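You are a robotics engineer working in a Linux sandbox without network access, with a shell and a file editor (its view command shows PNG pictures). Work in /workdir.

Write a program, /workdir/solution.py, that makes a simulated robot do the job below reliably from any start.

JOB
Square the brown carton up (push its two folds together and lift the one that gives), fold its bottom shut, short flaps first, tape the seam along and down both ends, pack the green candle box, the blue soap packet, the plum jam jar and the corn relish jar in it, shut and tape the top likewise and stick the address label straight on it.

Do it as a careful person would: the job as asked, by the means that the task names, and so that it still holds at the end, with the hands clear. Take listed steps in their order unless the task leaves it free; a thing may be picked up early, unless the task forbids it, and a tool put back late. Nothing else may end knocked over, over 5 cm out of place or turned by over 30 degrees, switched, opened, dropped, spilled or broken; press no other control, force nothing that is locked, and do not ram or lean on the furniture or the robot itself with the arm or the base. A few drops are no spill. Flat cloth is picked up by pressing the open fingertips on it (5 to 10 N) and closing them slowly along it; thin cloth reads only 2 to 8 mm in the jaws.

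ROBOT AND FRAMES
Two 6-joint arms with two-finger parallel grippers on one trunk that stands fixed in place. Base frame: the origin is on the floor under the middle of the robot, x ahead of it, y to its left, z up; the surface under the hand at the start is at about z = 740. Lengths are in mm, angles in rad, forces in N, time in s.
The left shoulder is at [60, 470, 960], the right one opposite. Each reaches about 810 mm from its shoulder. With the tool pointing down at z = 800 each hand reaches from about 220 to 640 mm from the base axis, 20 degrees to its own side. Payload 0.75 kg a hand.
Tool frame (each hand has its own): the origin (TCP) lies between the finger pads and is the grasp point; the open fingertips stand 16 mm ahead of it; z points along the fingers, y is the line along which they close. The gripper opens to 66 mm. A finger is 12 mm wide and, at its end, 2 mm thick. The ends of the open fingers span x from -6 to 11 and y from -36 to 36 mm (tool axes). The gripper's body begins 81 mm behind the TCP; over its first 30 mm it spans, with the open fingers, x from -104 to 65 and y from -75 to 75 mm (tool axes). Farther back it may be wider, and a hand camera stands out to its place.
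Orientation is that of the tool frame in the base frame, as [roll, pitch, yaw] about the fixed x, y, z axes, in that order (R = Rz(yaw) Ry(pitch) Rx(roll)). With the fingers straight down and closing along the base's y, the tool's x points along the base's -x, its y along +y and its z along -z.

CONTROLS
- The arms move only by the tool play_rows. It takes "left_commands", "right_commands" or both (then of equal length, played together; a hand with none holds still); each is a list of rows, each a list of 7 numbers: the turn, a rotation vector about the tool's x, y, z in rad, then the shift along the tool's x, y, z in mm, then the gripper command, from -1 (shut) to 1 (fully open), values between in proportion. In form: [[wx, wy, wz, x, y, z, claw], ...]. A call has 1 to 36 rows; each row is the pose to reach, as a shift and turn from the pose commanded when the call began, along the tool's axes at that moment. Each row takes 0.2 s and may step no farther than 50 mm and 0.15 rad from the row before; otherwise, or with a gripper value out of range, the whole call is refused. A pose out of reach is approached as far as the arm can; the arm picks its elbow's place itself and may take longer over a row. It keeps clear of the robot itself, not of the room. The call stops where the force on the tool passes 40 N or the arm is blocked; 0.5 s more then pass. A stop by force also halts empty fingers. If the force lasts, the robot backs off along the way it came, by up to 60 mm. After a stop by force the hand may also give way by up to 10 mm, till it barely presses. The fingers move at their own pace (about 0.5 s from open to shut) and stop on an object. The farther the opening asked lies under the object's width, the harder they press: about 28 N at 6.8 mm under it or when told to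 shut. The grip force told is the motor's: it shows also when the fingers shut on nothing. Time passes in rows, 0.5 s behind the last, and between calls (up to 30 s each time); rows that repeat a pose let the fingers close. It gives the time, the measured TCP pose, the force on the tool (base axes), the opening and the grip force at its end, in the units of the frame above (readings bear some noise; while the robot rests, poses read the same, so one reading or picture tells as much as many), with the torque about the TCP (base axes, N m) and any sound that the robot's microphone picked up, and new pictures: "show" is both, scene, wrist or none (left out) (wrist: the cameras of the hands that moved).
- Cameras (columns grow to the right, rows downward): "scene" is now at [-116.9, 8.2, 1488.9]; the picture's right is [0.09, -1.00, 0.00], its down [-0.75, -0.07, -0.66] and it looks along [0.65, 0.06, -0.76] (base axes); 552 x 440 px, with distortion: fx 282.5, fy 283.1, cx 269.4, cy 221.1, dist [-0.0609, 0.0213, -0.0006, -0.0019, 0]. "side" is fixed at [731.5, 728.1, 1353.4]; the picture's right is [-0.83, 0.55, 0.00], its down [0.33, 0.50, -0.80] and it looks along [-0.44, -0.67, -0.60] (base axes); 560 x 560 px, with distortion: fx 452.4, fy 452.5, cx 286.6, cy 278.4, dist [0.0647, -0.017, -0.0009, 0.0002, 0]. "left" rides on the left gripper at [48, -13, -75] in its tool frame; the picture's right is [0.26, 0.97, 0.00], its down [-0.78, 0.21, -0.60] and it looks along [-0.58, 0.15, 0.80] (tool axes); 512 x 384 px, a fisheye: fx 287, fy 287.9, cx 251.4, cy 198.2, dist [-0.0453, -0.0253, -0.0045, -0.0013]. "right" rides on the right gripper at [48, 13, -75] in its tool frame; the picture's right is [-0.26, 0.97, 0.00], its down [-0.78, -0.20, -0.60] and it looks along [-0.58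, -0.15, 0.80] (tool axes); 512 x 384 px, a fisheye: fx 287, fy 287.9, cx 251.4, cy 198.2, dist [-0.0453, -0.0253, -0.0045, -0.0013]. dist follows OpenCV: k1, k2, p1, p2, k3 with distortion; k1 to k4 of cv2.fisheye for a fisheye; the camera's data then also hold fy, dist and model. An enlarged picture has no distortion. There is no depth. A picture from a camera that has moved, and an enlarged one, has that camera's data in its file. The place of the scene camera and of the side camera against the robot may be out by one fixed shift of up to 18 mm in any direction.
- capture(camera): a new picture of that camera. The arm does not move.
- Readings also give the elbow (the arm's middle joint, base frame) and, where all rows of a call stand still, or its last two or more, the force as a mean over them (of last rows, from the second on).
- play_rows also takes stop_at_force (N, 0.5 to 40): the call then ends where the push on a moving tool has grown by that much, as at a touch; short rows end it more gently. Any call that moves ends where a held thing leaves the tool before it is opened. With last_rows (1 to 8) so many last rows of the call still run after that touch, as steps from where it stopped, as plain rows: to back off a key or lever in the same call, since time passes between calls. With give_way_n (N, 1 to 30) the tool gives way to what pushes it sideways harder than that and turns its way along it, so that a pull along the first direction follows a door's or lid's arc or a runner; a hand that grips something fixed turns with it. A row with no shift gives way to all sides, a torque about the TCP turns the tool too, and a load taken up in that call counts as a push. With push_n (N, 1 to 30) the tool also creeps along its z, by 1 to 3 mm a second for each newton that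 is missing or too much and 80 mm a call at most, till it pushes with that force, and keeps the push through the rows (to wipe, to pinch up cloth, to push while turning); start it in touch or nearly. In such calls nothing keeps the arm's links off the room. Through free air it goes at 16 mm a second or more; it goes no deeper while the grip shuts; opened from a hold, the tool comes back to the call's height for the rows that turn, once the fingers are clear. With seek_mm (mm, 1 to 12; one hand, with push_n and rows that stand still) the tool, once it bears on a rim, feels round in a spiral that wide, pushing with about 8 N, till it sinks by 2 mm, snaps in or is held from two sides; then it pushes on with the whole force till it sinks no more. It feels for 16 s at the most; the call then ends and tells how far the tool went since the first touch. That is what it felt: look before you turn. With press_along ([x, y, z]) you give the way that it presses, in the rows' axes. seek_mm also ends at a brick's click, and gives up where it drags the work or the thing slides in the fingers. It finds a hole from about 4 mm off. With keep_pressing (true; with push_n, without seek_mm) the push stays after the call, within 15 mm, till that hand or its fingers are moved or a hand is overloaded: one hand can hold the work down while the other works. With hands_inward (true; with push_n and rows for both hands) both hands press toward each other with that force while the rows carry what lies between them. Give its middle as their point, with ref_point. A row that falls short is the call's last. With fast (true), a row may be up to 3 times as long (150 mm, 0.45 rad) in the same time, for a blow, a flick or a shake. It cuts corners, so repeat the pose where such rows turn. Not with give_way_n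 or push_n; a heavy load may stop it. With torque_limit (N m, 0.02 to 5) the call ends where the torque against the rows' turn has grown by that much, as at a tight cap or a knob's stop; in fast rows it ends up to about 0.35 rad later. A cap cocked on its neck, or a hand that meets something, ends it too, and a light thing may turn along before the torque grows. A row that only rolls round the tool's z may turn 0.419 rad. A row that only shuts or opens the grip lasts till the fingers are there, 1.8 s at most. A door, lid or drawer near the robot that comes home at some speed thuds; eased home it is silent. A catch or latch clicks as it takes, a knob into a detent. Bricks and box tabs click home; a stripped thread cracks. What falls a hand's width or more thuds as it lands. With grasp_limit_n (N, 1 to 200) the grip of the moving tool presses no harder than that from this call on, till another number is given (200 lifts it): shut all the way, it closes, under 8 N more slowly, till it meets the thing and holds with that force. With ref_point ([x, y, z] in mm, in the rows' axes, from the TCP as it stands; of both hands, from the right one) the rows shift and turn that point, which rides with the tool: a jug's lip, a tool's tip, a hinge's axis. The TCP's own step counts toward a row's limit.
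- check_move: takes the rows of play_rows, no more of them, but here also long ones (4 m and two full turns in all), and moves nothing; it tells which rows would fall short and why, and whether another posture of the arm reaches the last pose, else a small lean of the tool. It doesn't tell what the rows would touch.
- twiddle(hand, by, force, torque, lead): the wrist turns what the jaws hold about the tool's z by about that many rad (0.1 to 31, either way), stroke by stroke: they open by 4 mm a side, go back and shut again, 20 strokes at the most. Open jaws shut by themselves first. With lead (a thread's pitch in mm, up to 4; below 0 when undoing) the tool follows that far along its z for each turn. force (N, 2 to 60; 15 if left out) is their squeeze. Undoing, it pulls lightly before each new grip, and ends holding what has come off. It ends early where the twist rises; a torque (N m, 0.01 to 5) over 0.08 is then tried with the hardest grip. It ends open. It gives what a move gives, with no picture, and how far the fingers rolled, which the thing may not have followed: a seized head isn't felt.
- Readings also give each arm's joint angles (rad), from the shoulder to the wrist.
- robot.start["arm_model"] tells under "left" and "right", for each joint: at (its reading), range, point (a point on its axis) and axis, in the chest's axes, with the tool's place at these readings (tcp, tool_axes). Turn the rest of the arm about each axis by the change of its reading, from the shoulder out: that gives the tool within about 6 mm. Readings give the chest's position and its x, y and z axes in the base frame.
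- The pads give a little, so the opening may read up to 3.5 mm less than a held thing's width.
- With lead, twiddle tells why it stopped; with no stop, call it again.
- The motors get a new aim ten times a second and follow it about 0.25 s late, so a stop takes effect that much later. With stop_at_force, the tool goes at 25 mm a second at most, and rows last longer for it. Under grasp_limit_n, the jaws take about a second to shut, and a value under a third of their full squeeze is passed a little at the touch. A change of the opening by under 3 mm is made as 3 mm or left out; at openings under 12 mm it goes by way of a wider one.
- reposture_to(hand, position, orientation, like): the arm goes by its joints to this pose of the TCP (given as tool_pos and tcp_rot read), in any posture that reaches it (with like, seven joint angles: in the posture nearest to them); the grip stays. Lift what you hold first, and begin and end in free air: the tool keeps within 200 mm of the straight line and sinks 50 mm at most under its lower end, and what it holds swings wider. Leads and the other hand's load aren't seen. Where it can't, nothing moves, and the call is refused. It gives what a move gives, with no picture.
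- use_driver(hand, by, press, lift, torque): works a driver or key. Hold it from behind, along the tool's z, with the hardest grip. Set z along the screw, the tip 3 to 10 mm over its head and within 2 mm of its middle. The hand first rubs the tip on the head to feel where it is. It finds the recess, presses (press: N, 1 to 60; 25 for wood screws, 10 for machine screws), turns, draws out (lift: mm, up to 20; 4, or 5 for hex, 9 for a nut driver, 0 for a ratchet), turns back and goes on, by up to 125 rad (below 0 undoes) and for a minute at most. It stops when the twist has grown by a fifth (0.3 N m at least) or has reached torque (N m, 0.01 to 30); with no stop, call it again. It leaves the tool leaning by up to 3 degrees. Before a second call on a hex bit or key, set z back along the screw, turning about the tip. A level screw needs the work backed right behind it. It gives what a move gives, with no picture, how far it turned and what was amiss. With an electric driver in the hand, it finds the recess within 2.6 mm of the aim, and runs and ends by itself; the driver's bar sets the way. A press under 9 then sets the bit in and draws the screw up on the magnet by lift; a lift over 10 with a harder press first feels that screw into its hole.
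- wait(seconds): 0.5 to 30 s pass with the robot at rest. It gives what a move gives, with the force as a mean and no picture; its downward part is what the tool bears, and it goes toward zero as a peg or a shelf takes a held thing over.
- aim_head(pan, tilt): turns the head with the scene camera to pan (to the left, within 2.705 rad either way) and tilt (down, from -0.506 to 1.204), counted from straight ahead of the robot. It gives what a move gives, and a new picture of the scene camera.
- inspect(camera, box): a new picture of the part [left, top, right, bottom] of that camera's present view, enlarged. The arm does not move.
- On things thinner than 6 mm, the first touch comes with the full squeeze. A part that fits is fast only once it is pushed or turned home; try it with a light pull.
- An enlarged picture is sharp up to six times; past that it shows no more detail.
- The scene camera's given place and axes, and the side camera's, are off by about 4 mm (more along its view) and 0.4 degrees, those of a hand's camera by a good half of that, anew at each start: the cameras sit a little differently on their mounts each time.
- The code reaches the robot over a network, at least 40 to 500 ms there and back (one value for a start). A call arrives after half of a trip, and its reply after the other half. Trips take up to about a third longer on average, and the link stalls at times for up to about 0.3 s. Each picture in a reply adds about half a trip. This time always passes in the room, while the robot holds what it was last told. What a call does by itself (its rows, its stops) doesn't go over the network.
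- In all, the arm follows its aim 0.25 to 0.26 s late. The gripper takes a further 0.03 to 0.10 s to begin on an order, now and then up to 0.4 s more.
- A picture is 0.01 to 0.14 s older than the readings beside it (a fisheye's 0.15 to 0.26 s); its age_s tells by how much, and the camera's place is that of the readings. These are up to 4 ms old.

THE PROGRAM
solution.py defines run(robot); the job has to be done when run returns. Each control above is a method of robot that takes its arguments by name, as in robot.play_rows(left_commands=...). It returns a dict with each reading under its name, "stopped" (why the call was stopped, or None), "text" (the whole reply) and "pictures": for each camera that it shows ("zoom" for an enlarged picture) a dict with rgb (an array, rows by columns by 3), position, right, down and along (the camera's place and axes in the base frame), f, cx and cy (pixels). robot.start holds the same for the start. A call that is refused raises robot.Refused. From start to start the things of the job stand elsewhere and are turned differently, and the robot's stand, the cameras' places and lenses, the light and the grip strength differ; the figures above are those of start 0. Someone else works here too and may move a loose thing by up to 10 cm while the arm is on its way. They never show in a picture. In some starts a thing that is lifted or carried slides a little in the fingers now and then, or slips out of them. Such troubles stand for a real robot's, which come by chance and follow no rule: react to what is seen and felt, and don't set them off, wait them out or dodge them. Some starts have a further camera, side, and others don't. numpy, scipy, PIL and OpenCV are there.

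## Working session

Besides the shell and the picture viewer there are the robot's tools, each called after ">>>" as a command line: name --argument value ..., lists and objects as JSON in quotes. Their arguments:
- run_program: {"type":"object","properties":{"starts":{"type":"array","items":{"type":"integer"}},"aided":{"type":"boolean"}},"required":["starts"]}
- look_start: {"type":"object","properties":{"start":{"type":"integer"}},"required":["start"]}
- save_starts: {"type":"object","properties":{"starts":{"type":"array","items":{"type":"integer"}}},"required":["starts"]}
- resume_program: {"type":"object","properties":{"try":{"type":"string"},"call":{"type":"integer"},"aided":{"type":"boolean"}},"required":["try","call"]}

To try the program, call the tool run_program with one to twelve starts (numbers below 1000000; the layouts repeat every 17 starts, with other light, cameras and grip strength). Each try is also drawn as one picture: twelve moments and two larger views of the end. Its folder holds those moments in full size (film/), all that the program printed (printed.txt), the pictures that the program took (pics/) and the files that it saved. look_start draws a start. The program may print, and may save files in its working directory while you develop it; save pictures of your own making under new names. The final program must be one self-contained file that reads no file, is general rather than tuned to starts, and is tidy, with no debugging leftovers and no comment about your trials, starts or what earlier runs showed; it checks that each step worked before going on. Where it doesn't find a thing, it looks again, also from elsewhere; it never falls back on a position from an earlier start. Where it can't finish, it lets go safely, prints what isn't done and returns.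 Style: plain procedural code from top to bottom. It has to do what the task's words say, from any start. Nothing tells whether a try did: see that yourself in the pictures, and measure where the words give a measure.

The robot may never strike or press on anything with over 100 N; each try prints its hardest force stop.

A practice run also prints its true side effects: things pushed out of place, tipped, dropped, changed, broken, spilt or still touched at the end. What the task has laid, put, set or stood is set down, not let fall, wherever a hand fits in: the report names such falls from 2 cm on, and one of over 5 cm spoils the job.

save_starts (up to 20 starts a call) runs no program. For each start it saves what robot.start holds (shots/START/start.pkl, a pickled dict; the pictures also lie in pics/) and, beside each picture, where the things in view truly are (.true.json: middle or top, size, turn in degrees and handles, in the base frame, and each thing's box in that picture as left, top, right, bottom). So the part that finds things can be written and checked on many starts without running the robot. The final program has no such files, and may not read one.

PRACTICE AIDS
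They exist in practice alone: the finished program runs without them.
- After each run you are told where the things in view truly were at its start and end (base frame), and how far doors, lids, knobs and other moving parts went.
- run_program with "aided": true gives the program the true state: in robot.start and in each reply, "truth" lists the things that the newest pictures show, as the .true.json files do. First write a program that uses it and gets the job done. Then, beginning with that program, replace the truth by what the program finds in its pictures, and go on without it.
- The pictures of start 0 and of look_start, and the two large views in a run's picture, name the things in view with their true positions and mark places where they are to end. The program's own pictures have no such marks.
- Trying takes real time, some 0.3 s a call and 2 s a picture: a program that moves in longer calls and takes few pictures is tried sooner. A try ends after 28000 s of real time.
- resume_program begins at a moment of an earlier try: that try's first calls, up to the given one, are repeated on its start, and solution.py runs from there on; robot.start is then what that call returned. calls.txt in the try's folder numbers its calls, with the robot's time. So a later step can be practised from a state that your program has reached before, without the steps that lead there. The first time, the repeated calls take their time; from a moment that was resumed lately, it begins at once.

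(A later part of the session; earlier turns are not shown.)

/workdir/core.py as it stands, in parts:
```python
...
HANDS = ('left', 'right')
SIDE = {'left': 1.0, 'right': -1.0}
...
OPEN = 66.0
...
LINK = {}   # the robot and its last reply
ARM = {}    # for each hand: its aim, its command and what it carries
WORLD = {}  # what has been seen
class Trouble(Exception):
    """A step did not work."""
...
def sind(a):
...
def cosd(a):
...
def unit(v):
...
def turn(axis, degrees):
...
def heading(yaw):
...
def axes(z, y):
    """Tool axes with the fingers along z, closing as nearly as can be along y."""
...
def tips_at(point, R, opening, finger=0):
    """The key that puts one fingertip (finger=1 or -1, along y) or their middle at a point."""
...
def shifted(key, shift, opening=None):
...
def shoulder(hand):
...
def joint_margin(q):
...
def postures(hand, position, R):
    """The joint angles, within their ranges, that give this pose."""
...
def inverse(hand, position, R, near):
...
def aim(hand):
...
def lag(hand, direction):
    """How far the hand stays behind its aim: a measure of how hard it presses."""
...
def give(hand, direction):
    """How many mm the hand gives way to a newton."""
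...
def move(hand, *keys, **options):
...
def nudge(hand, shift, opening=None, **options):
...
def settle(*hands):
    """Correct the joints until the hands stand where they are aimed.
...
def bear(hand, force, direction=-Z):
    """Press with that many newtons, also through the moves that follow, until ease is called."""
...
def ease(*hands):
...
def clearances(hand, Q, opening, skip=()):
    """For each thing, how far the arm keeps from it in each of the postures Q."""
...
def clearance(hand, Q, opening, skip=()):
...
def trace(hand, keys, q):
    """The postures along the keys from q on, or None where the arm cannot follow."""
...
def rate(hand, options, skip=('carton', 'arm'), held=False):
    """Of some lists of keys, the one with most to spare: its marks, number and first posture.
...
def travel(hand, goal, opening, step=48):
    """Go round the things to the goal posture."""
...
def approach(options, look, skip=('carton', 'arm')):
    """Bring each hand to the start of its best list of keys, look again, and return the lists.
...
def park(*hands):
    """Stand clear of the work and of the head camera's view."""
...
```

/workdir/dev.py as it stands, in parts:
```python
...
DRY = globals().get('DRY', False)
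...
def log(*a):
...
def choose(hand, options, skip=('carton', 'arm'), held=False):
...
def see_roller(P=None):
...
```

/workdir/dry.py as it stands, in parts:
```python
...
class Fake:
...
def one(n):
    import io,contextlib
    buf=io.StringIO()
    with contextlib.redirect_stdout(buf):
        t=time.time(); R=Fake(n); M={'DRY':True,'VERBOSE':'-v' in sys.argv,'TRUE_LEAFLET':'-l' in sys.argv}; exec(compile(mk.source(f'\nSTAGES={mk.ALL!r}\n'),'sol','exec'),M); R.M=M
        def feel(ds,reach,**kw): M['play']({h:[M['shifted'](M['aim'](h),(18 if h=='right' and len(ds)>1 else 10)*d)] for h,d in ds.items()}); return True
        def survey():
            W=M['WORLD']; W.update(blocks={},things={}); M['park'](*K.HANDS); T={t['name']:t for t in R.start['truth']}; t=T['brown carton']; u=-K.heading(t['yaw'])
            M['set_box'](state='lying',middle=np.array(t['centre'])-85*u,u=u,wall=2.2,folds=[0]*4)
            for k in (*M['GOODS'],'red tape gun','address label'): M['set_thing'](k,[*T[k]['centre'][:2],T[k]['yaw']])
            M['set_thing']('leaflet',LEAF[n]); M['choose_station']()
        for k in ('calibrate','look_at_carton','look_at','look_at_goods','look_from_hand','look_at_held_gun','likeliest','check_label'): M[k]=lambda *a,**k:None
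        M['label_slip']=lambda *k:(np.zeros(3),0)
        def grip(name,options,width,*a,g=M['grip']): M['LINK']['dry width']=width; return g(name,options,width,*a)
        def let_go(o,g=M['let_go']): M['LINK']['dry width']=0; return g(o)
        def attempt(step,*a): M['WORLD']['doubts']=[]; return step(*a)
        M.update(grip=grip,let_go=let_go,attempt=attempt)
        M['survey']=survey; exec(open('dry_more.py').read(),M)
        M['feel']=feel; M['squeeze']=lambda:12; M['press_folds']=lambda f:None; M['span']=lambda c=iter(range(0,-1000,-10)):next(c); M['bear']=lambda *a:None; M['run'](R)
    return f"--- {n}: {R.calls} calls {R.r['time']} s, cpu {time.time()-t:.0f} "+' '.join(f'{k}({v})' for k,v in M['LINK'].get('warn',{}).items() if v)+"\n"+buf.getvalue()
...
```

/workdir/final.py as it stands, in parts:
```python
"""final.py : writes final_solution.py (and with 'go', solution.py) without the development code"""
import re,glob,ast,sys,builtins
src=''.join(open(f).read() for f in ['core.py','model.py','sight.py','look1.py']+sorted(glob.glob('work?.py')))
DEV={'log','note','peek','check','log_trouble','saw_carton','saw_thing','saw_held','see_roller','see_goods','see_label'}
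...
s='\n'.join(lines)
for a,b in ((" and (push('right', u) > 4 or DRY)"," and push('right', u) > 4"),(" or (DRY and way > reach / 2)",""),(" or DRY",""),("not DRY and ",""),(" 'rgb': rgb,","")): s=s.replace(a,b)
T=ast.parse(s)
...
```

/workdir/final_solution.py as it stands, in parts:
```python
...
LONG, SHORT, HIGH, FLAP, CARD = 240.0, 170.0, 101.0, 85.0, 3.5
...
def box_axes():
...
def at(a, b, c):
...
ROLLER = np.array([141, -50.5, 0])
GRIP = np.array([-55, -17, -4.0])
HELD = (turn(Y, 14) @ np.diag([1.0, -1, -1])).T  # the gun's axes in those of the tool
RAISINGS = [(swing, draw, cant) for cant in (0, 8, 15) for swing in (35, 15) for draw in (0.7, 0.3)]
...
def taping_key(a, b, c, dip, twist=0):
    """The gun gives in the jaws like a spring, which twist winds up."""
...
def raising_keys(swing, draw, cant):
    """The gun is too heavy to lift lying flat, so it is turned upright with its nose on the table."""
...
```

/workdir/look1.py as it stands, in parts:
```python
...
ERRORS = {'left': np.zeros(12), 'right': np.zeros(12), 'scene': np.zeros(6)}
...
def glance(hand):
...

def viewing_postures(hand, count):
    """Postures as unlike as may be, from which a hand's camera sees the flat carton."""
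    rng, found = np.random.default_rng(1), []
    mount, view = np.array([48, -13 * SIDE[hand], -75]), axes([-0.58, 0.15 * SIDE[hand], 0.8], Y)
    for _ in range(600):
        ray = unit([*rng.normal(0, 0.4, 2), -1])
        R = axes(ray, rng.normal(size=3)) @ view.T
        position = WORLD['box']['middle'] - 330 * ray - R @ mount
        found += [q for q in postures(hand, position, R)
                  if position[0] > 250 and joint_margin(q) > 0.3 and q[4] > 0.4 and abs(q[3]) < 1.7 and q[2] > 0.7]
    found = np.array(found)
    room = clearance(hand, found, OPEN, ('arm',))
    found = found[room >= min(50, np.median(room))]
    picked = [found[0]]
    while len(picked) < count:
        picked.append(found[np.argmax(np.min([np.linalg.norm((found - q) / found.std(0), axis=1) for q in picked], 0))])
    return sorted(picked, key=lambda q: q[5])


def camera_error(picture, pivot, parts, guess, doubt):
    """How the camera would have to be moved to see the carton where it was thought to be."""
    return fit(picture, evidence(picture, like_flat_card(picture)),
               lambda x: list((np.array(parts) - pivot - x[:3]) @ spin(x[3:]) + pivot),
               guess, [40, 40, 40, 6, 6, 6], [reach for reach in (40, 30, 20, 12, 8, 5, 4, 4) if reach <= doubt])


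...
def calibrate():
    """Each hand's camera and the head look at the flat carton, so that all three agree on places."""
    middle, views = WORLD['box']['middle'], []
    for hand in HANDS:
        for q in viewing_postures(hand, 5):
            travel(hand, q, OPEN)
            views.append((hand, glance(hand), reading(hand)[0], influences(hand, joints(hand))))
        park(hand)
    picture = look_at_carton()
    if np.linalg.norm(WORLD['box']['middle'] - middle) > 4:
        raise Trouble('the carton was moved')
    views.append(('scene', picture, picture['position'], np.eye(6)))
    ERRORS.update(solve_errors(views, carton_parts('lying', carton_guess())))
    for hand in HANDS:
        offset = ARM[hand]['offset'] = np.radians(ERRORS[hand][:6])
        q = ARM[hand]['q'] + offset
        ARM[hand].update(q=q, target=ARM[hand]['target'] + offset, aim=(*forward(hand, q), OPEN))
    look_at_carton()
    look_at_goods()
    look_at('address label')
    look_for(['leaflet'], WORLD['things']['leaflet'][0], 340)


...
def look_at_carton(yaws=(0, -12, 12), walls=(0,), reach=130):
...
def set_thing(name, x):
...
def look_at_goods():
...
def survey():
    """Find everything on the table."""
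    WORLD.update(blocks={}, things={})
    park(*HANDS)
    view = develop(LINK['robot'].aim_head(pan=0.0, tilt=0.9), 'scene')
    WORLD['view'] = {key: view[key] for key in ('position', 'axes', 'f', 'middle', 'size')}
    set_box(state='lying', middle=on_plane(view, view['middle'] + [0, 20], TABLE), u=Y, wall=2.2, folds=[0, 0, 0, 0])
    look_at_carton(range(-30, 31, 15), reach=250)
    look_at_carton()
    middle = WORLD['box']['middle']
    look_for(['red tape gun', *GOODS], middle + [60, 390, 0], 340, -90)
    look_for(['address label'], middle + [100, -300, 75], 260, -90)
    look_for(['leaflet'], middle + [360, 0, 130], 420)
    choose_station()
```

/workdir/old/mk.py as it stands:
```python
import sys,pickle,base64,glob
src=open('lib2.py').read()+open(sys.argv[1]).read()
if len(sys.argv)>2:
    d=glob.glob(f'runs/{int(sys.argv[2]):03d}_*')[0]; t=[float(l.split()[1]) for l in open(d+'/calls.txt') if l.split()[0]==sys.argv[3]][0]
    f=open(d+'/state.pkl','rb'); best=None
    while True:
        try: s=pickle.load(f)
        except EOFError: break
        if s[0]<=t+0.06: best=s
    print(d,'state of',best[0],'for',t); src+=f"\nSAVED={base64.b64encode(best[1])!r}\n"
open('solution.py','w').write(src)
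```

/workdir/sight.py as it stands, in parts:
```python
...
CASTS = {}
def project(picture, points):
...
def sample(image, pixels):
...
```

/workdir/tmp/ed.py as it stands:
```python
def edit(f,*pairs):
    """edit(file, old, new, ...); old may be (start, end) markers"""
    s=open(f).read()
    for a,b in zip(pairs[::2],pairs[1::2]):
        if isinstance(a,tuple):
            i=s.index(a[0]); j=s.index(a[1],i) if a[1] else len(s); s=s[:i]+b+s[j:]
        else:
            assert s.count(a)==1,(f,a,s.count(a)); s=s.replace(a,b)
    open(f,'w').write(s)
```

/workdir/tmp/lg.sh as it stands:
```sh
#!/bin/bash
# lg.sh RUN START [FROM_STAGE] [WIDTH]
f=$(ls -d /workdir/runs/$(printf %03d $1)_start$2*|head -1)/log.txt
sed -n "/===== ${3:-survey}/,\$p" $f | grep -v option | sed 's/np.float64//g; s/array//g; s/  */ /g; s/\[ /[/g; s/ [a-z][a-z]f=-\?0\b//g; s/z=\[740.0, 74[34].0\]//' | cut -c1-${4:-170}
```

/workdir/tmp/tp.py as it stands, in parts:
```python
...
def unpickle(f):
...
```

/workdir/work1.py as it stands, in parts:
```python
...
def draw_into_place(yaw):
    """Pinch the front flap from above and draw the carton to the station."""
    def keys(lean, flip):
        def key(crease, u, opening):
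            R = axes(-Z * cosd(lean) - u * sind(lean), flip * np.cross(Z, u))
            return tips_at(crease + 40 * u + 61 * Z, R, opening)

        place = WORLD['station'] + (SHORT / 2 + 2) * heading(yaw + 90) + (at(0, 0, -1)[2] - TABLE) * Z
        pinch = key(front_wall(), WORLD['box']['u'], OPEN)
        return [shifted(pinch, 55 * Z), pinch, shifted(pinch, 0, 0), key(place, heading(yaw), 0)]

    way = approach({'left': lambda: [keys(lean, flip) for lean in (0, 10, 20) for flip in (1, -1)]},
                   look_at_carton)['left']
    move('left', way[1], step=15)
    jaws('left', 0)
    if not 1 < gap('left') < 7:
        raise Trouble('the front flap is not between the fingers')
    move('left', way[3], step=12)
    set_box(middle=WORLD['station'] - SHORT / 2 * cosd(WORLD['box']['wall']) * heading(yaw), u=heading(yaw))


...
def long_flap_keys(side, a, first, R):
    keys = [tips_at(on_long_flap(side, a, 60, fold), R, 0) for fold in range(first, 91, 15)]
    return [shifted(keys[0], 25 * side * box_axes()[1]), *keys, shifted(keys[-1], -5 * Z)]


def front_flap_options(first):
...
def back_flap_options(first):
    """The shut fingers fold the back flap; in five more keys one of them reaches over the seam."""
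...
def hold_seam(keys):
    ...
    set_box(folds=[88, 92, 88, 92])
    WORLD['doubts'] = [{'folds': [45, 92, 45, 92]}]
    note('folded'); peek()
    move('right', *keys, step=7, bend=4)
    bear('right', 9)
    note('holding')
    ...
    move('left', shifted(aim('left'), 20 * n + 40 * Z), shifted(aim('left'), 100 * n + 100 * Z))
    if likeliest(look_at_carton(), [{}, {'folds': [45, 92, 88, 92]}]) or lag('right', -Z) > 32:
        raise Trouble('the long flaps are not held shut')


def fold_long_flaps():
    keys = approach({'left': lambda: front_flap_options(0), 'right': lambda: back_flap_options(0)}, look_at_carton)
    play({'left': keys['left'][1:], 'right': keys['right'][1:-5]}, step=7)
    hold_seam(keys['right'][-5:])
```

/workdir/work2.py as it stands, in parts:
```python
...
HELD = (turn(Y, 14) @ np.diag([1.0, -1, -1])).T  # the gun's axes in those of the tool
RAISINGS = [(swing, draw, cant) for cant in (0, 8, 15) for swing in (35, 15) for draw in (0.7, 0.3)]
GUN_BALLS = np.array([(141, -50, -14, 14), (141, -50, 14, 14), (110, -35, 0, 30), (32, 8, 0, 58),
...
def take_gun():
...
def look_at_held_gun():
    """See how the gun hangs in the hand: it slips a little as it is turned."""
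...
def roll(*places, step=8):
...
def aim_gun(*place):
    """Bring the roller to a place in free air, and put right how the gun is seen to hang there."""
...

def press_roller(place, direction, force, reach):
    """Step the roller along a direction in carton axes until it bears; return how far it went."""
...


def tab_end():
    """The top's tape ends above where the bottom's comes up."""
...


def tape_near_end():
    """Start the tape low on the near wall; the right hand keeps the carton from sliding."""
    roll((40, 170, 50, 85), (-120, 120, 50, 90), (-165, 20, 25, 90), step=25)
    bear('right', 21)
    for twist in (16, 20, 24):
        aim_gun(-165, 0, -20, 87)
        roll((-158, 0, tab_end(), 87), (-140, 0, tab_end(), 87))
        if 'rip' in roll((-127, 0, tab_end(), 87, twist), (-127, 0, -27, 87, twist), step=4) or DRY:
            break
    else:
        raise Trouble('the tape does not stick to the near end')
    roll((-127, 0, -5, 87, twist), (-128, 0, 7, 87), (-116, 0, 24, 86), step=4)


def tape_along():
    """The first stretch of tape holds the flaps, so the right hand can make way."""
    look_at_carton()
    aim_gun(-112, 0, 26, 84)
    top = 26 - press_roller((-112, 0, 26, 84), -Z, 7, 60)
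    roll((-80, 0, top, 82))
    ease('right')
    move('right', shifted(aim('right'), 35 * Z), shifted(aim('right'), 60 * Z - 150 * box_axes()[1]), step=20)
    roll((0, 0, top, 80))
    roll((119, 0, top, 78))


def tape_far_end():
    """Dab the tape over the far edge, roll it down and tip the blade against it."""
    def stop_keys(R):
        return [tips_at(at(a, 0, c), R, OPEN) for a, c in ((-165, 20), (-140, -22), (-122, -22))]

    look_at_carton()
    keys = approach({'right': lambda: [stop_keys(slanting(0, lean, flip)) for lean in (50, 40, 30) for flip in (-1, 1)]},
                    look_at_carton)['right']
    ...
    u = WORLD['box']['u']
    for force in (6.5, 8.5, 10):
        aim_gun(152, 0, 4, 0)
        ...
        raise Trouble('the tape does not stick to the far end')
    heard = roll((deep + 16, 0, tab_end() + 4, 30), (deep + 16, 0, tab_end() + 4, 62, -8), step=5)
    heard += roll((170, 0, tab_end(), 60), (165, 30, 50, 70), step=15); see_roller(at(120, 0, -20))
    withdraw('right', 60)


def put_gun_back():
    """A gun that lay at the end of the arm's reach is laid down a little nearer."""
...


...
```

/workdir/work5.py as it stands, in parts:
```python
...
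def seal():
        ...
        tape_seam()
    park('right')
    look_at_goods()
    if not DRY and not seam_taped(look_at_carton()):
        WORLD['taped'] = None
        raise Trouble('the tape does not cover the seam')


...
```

```bash
cd /workdir && export OMP_NUM_THREADS=1 && python3 tmp/t7.py near back | grep -v sd | cut -c1-75; for s in 17 19 20 25 27 33; do grep -h "take_gun left option" runs/090_start$s/log.txt | head -1; done; for s in 21 22 23 25; do grep -h "left option" runs/089_start$s/log.txt | grep "take_gun\|tape_seam"| head -1; done
```

```text
near 33 mean [-0.6 -0.7  0.5 -2.4  3.4 -6.5 63.8  2.7 -1.8  4.2 -0.8  1.3  
[[ 17 283  -1   0   1  -3   4 -11  77   5  -6   6  -1  -2   1]
 [ 17 286   0  -1  -1  -3   3 -13  73   6  -5   7  -1  -2   0]
 [ 17 526  -1  -1   1  -3   4 -10  62   4  -4   1   1  -2   0]
 [ 17 531   1  -2   0  -3   3 -11  53   5  -5   2   0  -2   0]
 [ 17 536   0  -1  -1  -4   4 -11  55   4  -5   1   0  -2   1]
 [ 19 207   1   2   1   0  10  -2  54   3  -6   8  -2   3   1]
 [ 19 212   0   0   1   0   9  -2  48   3  -5   8  -2   3   1]
 [ 19 214   2   0  -1   1   9  -4  46   4  -6   9  -1   3   1]
 [ 19 500  -1  -2   0   4   5  -5  55   2   1   8   1   8   4]
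 [ 19 505  -2   0   1   6   3  -8  51   2   2   9   2  13   7]
 [ 20 213   0  -4   0   0   2  -6  72   3  -3   4  -1   1   0]
 [ 20 218  -1  -2   1  -1   2  -6  78   4  -2   4  -1   2   0]
 [ 25 219  -4   3   1  -1   5  -5  62   3  -4   9  -1   3  -1]
 [ 25 223  -3   2   1   0   4  -6  62   5  -4  10   0   3  -1]
 [ 27 237  -1  -2   0  -9   3  -4  68   2  -5   9  -1   0   0]
 [ 27 241  -3   0   2  -8   3  -3  69   2  -6  10  -1   1  -1]
 [ 33 208  -1   0   1  -6   2  -9  77   3  -1   1  -2   3   0]
 [ 33 213  -3  -1   2  -7   1 -10  76   4   0   2  -2   3   0]
 [ 21 210  -1  -2   1  -7   5  -6  74   3  -2   6  -2   0   1]
 [ 21 212   1  -1   1  -7   5  -5  76   4  -2   5  -1   0   1]
 [ 22 246   3  -3   0  -2   3  -2  57   1   2  -2   0  -3   2]
 [ 22 249   2  -4   0  -2   3  -3  61   0   2  -2   0  -3   2]
 [ 22 508   3  -4  -1   0   3  -2  57   0   3  -1   0   1   2]
 [ 22 513   2  -3   0  -1   2  -3  57   0   3  -1  -1   1   2]
 [ 23 235  -2  -1   1  -8   4  -7  76  -1   2   5  -2   1   0]
 [ 23 238  -1   1   1  -9   3  -7  60  -1   1   6  -1   1   1]
 [ 23 467   1  -1   1 -10   6  -3  53   1  -1   1   0  -1   1]
 [ 23 470   1  -2   0 -10   5  -3  56   2  -2   1  -1  -1   1]
 [ 25 219  -3   3   0   1   3  -9  68   4  -2   5  -2   1  -1]
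 [ 25 224  -4   4   1   2   2 -10  63   4  -1   5  -3   2  -1]
 [  1 259   2  -2   0   3  -1  -7  62   1  -1   0   0   1   0]
 [  1 502  -2   2   1   3  -1  -9  70   3   0   2  -2   3   0]
 [  1 504  -2   0   1   3  -3 -10  75   6   1   2  -3   3   0]]
top 28 mean [-1.2  1.4  0.7 -3.4  5.  -3.5 72.7  4.8 -1.8  2.6 -0.8 -1.7 -0
far 30 mean [ 0.4 -2.5 -0.7 -1.8  2.  -2.  61.7  2.8  1.   2.8  1.7 -3.4  0
back 12 mean [-7.  -0.   2.2 -4.8  4.3 -2.1 67.   4.7  0.1  1.7  0.5 -1.   
[[ 17 335 -12   0   3  -6   4  -2  67   2   0   6   0   1   0]
 [ 17 584  -8  -1   2  -4   4  -2  65   2   0   2   2  -5   0]
 [ 19 258 -13   2   3  -1   5  -2  68   9  -3  14   0   4   0]
 [ 20 275  -9   0   3  -3   2  -2  70   6  -1   6   1   0   2]
 [ 25 269  -9   2   4  -3   9   0  74   1  -1  10  -1   4   1]
 [ 21 264  -8  -1   2  -7   7  -1  62   8  -1   2   1  -5   2]
 [ 22 304   0  -3   0  -3   2  -2  68   9   1  -6   1  -6   3]
 [ 22 567  -5  -1   2  -5   4  -2  65   9   2  -8   0  -3   3]
 [ 23 290  -9   1   3 -14   6  -2  68   0   2  -1   1  -1   1]
 [ 23 527  -2   2   1 -13   7  -2  56   5   1  -5   1  -4   1]
 [  1 316  -5  -2   1   1   1  -5  72   3   0   0   0   2   0]
 [  1 563  -4  -1   3   0   1  -4  72   2   0   0   1   2  -1]]
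[265 499.8]    take_gun left option 8/12 margin 0.26 q4 0.68 elbow 1.23 {}
[188 357.2]    take_gun left option 8/12 margin 0.25 q4 0.68 elbow 1.05 {}
[196 365.8]    take_gun left option 8/12 margin 0.29 q4 0.68 elbow 1.16 {}
[200 425.4]    take_gun left option 8/12 margin 0.14 q4 0.68 elbow 0.51 {}
[220 429.7]    take_gun left option 8/12 margin 0.22 q4 0.68 elbow 0.93 {}
[190 342.4]    take_gun left option 8/12 margin 0.16 q4 0.52 elbow 1.39 {}
[194 359.0]    take_gun left option 4/8 margin 0.25 q4 0.50 elbow 1.31 {}
[223 384.1]    take_gun left option 4/8 margin 0.26 q4 0.62 elbow 1.44 {}
[216 374.1]    take_gun left option 4/8 margin 0.21 q4 0.69 elbow 1.42 {}
[200 425.4]    take_gun left option 4/8 margin 0.13 q4 0.68 elbow 0.48 {}
```

View /workdir/runs/090_start33/film.png

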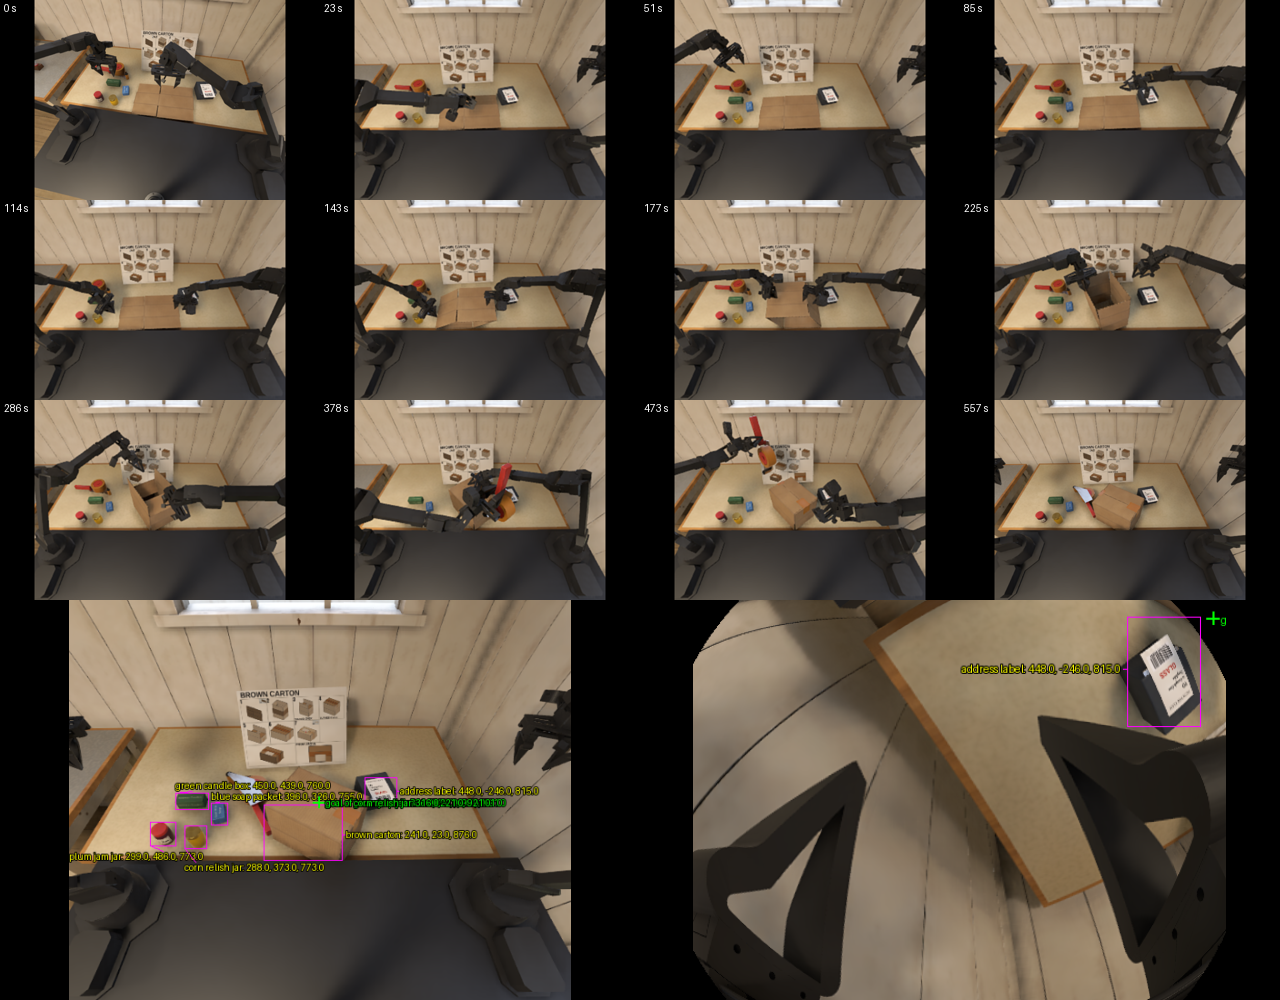

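```bash
cd /workdir && export OMP_NUM_THREADS=1 && cat >> tmp/tp.py <<'E'
def state(run,start,call):
    for c,b in unpickle(glob.glob(f'/workdir/runs/{run:03d}_start{start}')[0]+'/state.pkl'):
        if c==call: a,w,e=pickle.loads(b); ARM.update(a); WORLD.clear(); WORLD.update(w); ERRORS.update(e); LINK['stage']=''; return
    raise KeyError(call)
E
cat > tmp/t8.py <<'E'
exec(open('/workdir/tmp/tp.py').read())
np.set_printoptions(precision=2)
for s,c in ((19,188),(25,200),(33,190)):
    state(90,s,c); WORLD['hold'] = HELD @ (ROLLER - GRIP), HELD
    taping = [taping_key(0, 150, 60, 85), taping_key(-160, 0, 0, 92), taping_key(150, 0, -35, 0)]
    for way in RAISINGS[::4]:
        up=raising_keys(*way); keys=[shifted(up[0], 60 * Z, 54), shifted(up[0], 0, 54), *up, *taping]; sk=('carton','arm','red tape gun')
        m,i,q=rate('left',[keys],sk); Q=trace('left',keys,q); print(s,way,round(m,1),{k:round(v.min()) for k,v in clearances('left',Q,54,sk).items() if v.min()<25},round(min(map(joint_margin,Q)),2),np.abs(Q[:,4]).min().round(2))
state(90,33,262); print(ARM['left']['q']); WORLD['things']['red tape gun']=WORLD['gun home']
for way in RAISINGS[8:]:
    keys=[aim('left'),*raising_keys(*way)[::-1]]; q=ARM['left']['q']; print(way)
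    for k in keys:
        q2=inverse('left',*k[:2],q); print('  ',k[0].round(),q2); q=q if q2 is None else q2
    break
E
python3 tmp/t8.py
```

```text
19 (35, 0.7, 0) 27.6 {'table': 7} 0.1 0.68
19 (35, 0.7, 8) 31.1 {'table': 9} 0.16 0.68
19 (35, 0.7, 15) 33.1 {'table': 10} 0.25 0.68Traceback (most recent call last):
  File "/workdir/tmp/t8.py", line 8, in <module>
    m,i,q=rate('left',[keys],sk); Q=trace('left',keys,q); print(s,way,round(m,1),{k:round(v.min()) for k,v in clearances('left',Q,54,sk).items() if v.min()<25},round(min(map(joint_margin,Q)),2),np.abs(Q[:,4]).min().round(2))
                                    ~~~~~^^^^^^^^^^^^^^^
  File "sol", line 425, in trace
  File "sol", line 150, in inverse
  File "sol", line 150, in <lambda>
TypeError: unsupported operand type(s) for -: 'float' and 'NoneType'
```

```bash
cd /workdir && export OMP_NUM_THREADS=1 && python3 tmp/pic.py 90 33 3 0.8 223 236 273; sed -i 's/^for s,c in ((19,188),(25,200),(33,190)):/for s,c in ():/' tmp/t8.py; python3 tmp/t8.py; for s in 17 19 20 25 27 33; do echo $s $(tmp/lg.sh 90 $s tape_along | grep -B6 "===== tape_far_end" | grep roller | sed 's/.*roller//; s/heard://; s/21.8//'); done
```

```text
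[ 0.51  0.02  1.88 -0.69 -0.51  1.  ]
(35, 0.7, 15)
   [ 502.  155. 1176.] [ 0.51  0.02  1.88 -0.69 -0.51  1.  ]
   [ 557.  448. 1154.] [-0.33  0.15  1.8  -1.33 -1.22  1.28]
   [ 563.  454. 1074.] [-0.29  0.21  2.01 -1.09 -1.14  0.96]
   [ 563.  454. 1044.] [-0.29  0.28  2.04 -1.05 -1.19  0.87]
   [589. 457. 990.] [ 0.07  0.28  2.17  0.16 -0.82  0.14]
   [603. 482. 944.] [ 0.21  0.39  1.95  1.14 -0.75 -0.41]
   [598. 513. 909.] [ 0.17  0.47  1.71  1.93 -0.78 -0.9 ]
   [582. 530. 867.] [ 0.05  0.44  1.83  2.04 -0.49 -0.82]
   [583. 539. 813.] [-0.06  0.58  1.65  2.75 -0.55 -1.44]
   [584. 542. 774.] [-0.12  0.72  1.49 -0.07  0.7   1.42]
17 [-85. -4. 6.] lag [2, -5, -16] F [3, 5, -2] rip [-5. -2. 6.] lag [3, -5, -16] F [1, 5, -2] rip, rip [112. -3. 7.] lag [2, -4, -16] F [3, -3, -5] rip, rip, rip [-87. -4. 10.] lag [4, -1, -16] F [3, 4, -1] rip [-5. -2. 10.] lag [2, -2, -16] F [2, 5, 0] rip, rip [112. -4. 10.] lag [3, -1, -15] F [2, -3, -6] rip, rip, rip
19 [-84. -3. 12.] lag [1, -4, -18] F [2, 6, 0] 21.7 rip [-3. -3. 12.] lag [2, -3, -17] F [1, 5, 0] 21.7 rip, rip [114. -4. 11.] lag [2, -2, -16] F [2, -5, -4] 21.7 rip, rip, rip
20 [-83. -3. 11.] lag [1, -4, -17] F [2, 5, 0] 21.7 rip [-2. -1. 11.] lag [1, -4, -17] F [1, 6, -1] 21.7 rip, rip [116. -4. 11.] lag [2, -2, -17] F [3, -5, -3] 21.7 rip, rip, rip
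25 [-85. -3. 11.] lag [3, -3, -17] F [2, 4, 0] rip [-8. -5. 11.] lag [5, -2, -16] F [1, -5, -6] rip, rip [113. -3. 10.] lag [5, -4, -16] F [3, -4, -4] rip, rip, rip
27 [-84. -4. 12.] lag [3, -4, -18] F [1, 6, -1] rip [-6. -6. 12.] lag [3, -2, -18] F [1, 3, -2] rip, rip [117. -6. 10.] lag [2, 0, -16] F [1, -6, 0] rip, rip, rip
33 [-81. -1. 8.] lag [0, -2, -14] F [3, 5, 1] rip [-1. -3. 10.] lag [1, -3, -16] F [2, 5, 1] [121. -2. 7.] lag [-2, -2, -13] F [0, -3, -3] snap
```

View /workdir/tmp/m.png

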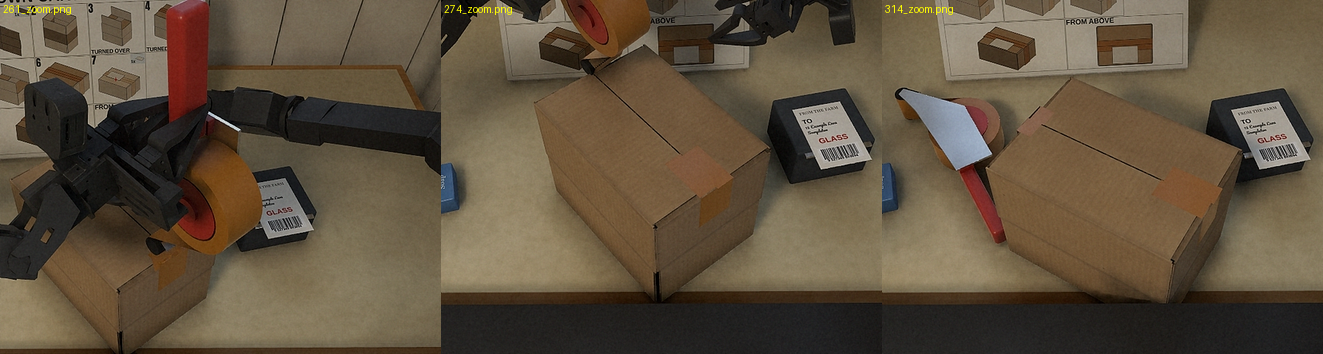

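```bash
cd /workdir && export OMP_NUM_THREADS=1 && cat > tmp/e.py <<'E'
import sys; sys.path.insert(0,'tmp')
from ed import edit
edit('look1.py', ("def viewing_postures(hand, count):", "def camera_error"), '''def viewing_postures(hand, point, direction, spread, distance):
    """Postures from which a hand's camera looks at a point, about along a direction."""
    rng, found = np.random.default_rng(1), []
    mount, view = np.array([48, -13 * SIDE[hand], -75]), axes([-0.58, 0.15 * SIDE[hand], 0.8], Y)
    for _ in range(600):
        ray = unit(direction + [*rng.normal(0, spread, 2), 0])
        R = axes(ray, rng.normal(size=3)) @ view.T
        position = point - distance * ray - R @ mount
        found += [q for q in postures(hand, position, R)
                  if position[0] > 250 and joint_margin(q) > 0.3 and q[4] > 0.4 and abs(q[3]) < 1.7 and q[2] > 0.7]
    if not found:
        raise Trouble(f'the {hand} camera cannot be brought to see {point.round()}')
    room = clearance(hand, found, OPEN, ('arm',))
    return np.array(found)[room >= min(50, np.median(room))]


def most_unlike(found, count):
    picked = [found[0]]
    while len(picked) < count:
        picked.append(found[np.argmax(np.min([np.linalg.norm((found - q) / found.std(0), axis=1) for q in picked], 0))])
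    return sorted(picked, key=lambda q: q[5])


''', "viewing_postures(hand, 5)", "most_unlike(viewing_postures(hand, middle, -Z, 0.4, 330), 5)",
"    WORLD.update(blocks={}, things={})\n", "    WORLD.update(blocks={}, things={})\n    CASTS.clear()\n")
edit('work1.py', "shifted(keys[0], 25 * side * box_axes()[1])", "shifted(keys[0], (25 - first) * side * box_axes()[1])",
"""    def keys(lean, flip):
        def key(crease, u, opening):
            R = axes(-Z * cosd(lean) - u * sind(lean), flip * np.cross(Z, u))
            return tips_at(crease + 40 * u + 61 * Z, R, opening)
""", """    def keys(tilt, lean, flip):
        def key(crease, u, opening, tilt):
            R = turn(u, -tilt) @ axes(-Z * cosd(lean) - u * sind(lean), flip * np.cross(Z, u))
            return tips_at(crease + 40 * u + tilt / 2 * np.cross(Z, u) + 61 * Z, R, opening)
""", "WORLD['box']['u'], OPEN)\n        return [shifted(pinch, 55 * Z), pinch, shifted(pinch, 0, 0), key(place, heading(yaw), 0)]",
"WORLD['box']['u'], OPEN, tilt)\n        return [shifted(pinch, 50 * Z), pinch, shifted(pinch, 0, 0), key(place, heading(yaw), 0, 0)]",
"""[keys(lean, flip) for lean in (0, 10, 20) for flip in (1, -1)]},
                   look_at_carton)['left']""", """[keys(tilt, lean, flip) for tilt in (0, 15) for lean in (0, 10, 20)
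                                     for flip in (1, -1)]}, look_at_carton)['left']""",
"""    WORLD['doubts'] = [{'folds': [45, 92, 45, 92]}]
""", """    WORLD['doubts'] = [{'folds': [50, 92, back, 92]} for back in (50, -40)]
""", "[{}, {'folds': [45, 92, 88, 92]}])", "[{}, *WORLD['doubts']])",
"""    keys = approach({'left': lambda: front_flap_options(0), 'right': lambda: back_flap_options(0)}, look_at_carton)
""", """    first = -45 if min(WORLD['box']['folds']) < 0 else 0
    keys = approach({'left': lambda: front_flap_options(first), 'right': lambda: back_flap_options(first)}, look_at_carton)
""")
edit('work2.py', "for cant in (0, 8, 15) for", "for cant in (0, 8, 11) for",
("def tape_near_end():", "def tape_far_end"), '''def tape_near_end():
    """Start the tape low on the near wall; the right hand keeps the carton from sliding.

    Tape that sticks is heard to rip off the roll; where it is not, the roller presses harder.
    """
    roll((40, 170, 50, 85), (-120, 120, 50, 90), (-165, 20, 25, 90), step=25)
    bear('right', 21)
    for twist in (17, 21, 24):
        aim_gun(-165, 0, -20, 87)
        roll((-158, 0, tab_end(), 87), (-140, 0, tab_end(), 87))
        if 'rip' in roll((-127, 0, tab_end(), 87, twist), (-127, 0, -27, 87, twist), step=4) or DRY:
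            break
    roll((-127, 0, -5, 87, twist), (-128, 0, 7, 87), (-116, 0, 24, 86), step=4)


def tape_along():
    """The first stretch of tape holds the flaps, so the right hand can make way."""
    def place(a, c):
        return a, 0, c, np.interp(a, [-112, -80, 119], [84, 82, 78])

    look_at_carton()
    aim_gun(*place(-112, 26))
    top = first = 26 - press_roller(place(-112, 26), 9)
    for a in np.linspace(-76, 119, 6):
        while 'rip' not in roll(place(a, top)) and top > first - 10 and not DRY:
            top, back = top - 5, max(-112, a - 80)
            roll(place(a, 22), place(back, 22), place(back, top))
        if a == -76:
            ease('right')
            move('right', shifted(aim('right'), 35 * Z), shifted(aim('right'), 60 * Z - 150 * box_axes()[1]), step=20)


''', ("def press_roller(", "def tab_end"), '''def press_roller(place, force):
    """Step the roller down until it bears with that force; return how far it went."""
    least = lag('left', -Z)
    for way in range(4, 72, 4):
        roll(np.subtract(place, [0, 0, way, 0]))
        least = min(least, lag('left', -Z))
        if lag('left', -Z) - least > force * give('left', Z) or (DRY and way > 36):
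            return way
    raise Trouble('the roller felt nothing')


''',
("    for force in (6.5, 8.5, 10):", "    heard = roll((deep + 16"), '''    for force in (7.5, 9, 10.5):
        aim_gun(152, 0, 4, 0)
        free = lag('left', -u)
        for c in (-2, -9, -16, -23):
            roll((142, 0, c, 0), (118, 0, c, 0), step=5)
            pressed = lag('left', -u) - free
            deep = 118 - np.clip(1.3 * (force * give('left', u) - pressed), 0, 14) * (pressed > 5)
            roll((deep, 0, c, 0), step=4)
            if c < -5 and pressed > 5:
                break
        if 'rip' in roll((deep, 0, tab_end() - 2, 0), step=4) or force > 10 or DRY:
            break
        roll((150, 0, tab_end(), 0))
''', "    heard = roll((deep + 16", "    roll((deep + 16", "    heard += roll((170,", "    roll((170,", "; see_roller(at(120, 0, -20))", "",
("def put_gun_back():", None), '''def lowering_keys():
    """With its nose on the table, the gun swings back in the jaws to how it was taken."""
    offset, held = WORLD['hold']
    WORLD['hold'] = offset + (HELD - held) @ (ROLLER - GRIP), HELD
    options = [[aim('left'), *raising_keys(*way)[::-1]] for way in RAISINGS]
    return options[choose('left', options, ('carton', 'arm', 'leaflet'), held=True)[0]]


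def put_gun_back():
    """A gun that lay at the end of the arm's reach is laid down a little nearer."""
    centre, yaw = WORLD['gun home']
    out = (centre - shoulder('left')) * [1, 1, 0]
    centre = centre - unit(out) * np.clip(np.linalg.norm(out) - 550, 5, 22)
    WORLD['things']['red tape gun'] = centre, yaw
    move('left', lowering_keys()[1], step=25, bend=4.5)
    settle('left')
    look_at_held_gun()
    keys = lowering_keys()
    move('left', *keys[1:3], step=25, bend=4.5)
    move('left', *keys[3:], step=12, bend=4.5)
    let_go(54)
    nudge('left', 80 * Z)
    set_thing('red tape gun', [*centre[:2], yaw])


def tape_lies(picture, places):
    """Tape is redder than the card to either side of it; places are (a, c)."""
    def redness(across):
        points = np.array([[at(a, b, c) for b in across] for a, c in places])
        return np.median(sample(picture['red'] - picture['yellow'] / 3, project(picture, points)), 1)

    excess = redness(range(-14, 15, 4)) - redness([-60, -50, -40, 40, 50, 60])
    log('   tape', (100 * excess).round())
    return excess.min() > 0.03


def seam_taped():
    """The head looks at the seam and the near end, the left hand at the far end."""
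    u, n = box_axes()
    tab = np.array([(LONG / 2 + CARD, c) for c in (-10, -21, -32)])
    views = viewing_postures('left', at(LONG / 2, 0, -20), -u - 0.7 * n - 0.8 * Z, 0.15, 220)
    travel('left', min(views, key=lambda q: np.abs(q - ARM['left']['q']).sum()), OPEN)
    far_end = glance('left')
    park(*HANDS)
    return (tape_lies(look_at_carton(), [*tab * [-1, 1], *[(a, 1) for a in np.linspace(-108, 108, 16)]])
            & tape_lies(far_end, tab))


def tape_seam():
    take_gun()
    tape_near_end()
    tape_along()
    tape_far_end()
    WORLD['taped'] = WORLD['box']['state']
    put_gun_back()
''')
edit('work5.py', """    park('right')
    look_at_goods()
    if not DRY and not seam_taped(look_at_carton()):
        WORLD['taped'] = None
        raise Trouble('the tape does not cover the seam')
""", """    if not seam_taped():
        WORLD['taped'] = None
        raise Trouble('the tape does not cover the seam and both ends')
    look_at_goods()
""")
edit('final.py', '" or (DRY and way > reach / 2)"', '" or (DRY and way > 36)"', '("not DRY and ","")', '(" and not DRY","")')
edit('dry.py', "'check_label'): M[k]=lambda *a,**k:None", "'check_label','glance'): M[k]=lambda *a,**k:None\n        M['tape_lies']=lambda *a:True")
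E
python3 tmp/e.py; python3 final.py; python3 dry.py | grep -v "option: slide\|option: drag\|option: yaw\|option (" | sed 's/stick_label:l(arm=-1[12])//'
```

```text
undefined set()
unused {'run'}
long [848] lines 2170 semicolons []
--- 0: 299 calls 747.8 s, cpu 8 
--- 1: 301 calls 764.8 s, cpu 9 
--- 2: 303 calls 783.0 s, cpu 8 pack,'corn relish jar':l5(carton=-2) 
--- 3: 310 calls 799.0 s, cpu 9 
--- 4: 315 calls 794.4 s, cpu 8 turn_over:r(m=0.01) pack,'blue soap packet':l7(stand=-18) 
--- 5: 310 calls 795.4 s, cpu 8 turn_over:r(m=0.02) 
--- 6: 316 calls 810.4 s, cpu 10 
--- 7: 294 calls 753.6 s, cpu 9 
--- 8: 303 calls 786.6 s, cpu 8 
--- 9: 309 calls 780.0 s, cpu 9 
--- 10: 314 calls 783.0 s, cpu 8 open_carton:r(feeder=-17) pack,'corn relish jar':l5(carton=-17) 
--- 11: 311 calls 801.6 s, cpu 9 open_carton:r(feeder=-17) 
--- 12: 300 calls 763.4 s, cpu 8 turn_over:r(m=0.07) 
--- 13: 293 calls 756.2 s, cpu 8 
--- 14: 308 calls 790.6 s, cpu 10 pack,'green candle box':l8(jam=-1) 
--- 15: 316 calls 793.6 s, cpu 9 
--- 16: 295 calls 750.8 s, cpu 7 turn_over:r(table=-8,feeder=-7) 
```

```bash
cd /workdir && python3 mk.py survey stick_label
```

```text
(no output)
```

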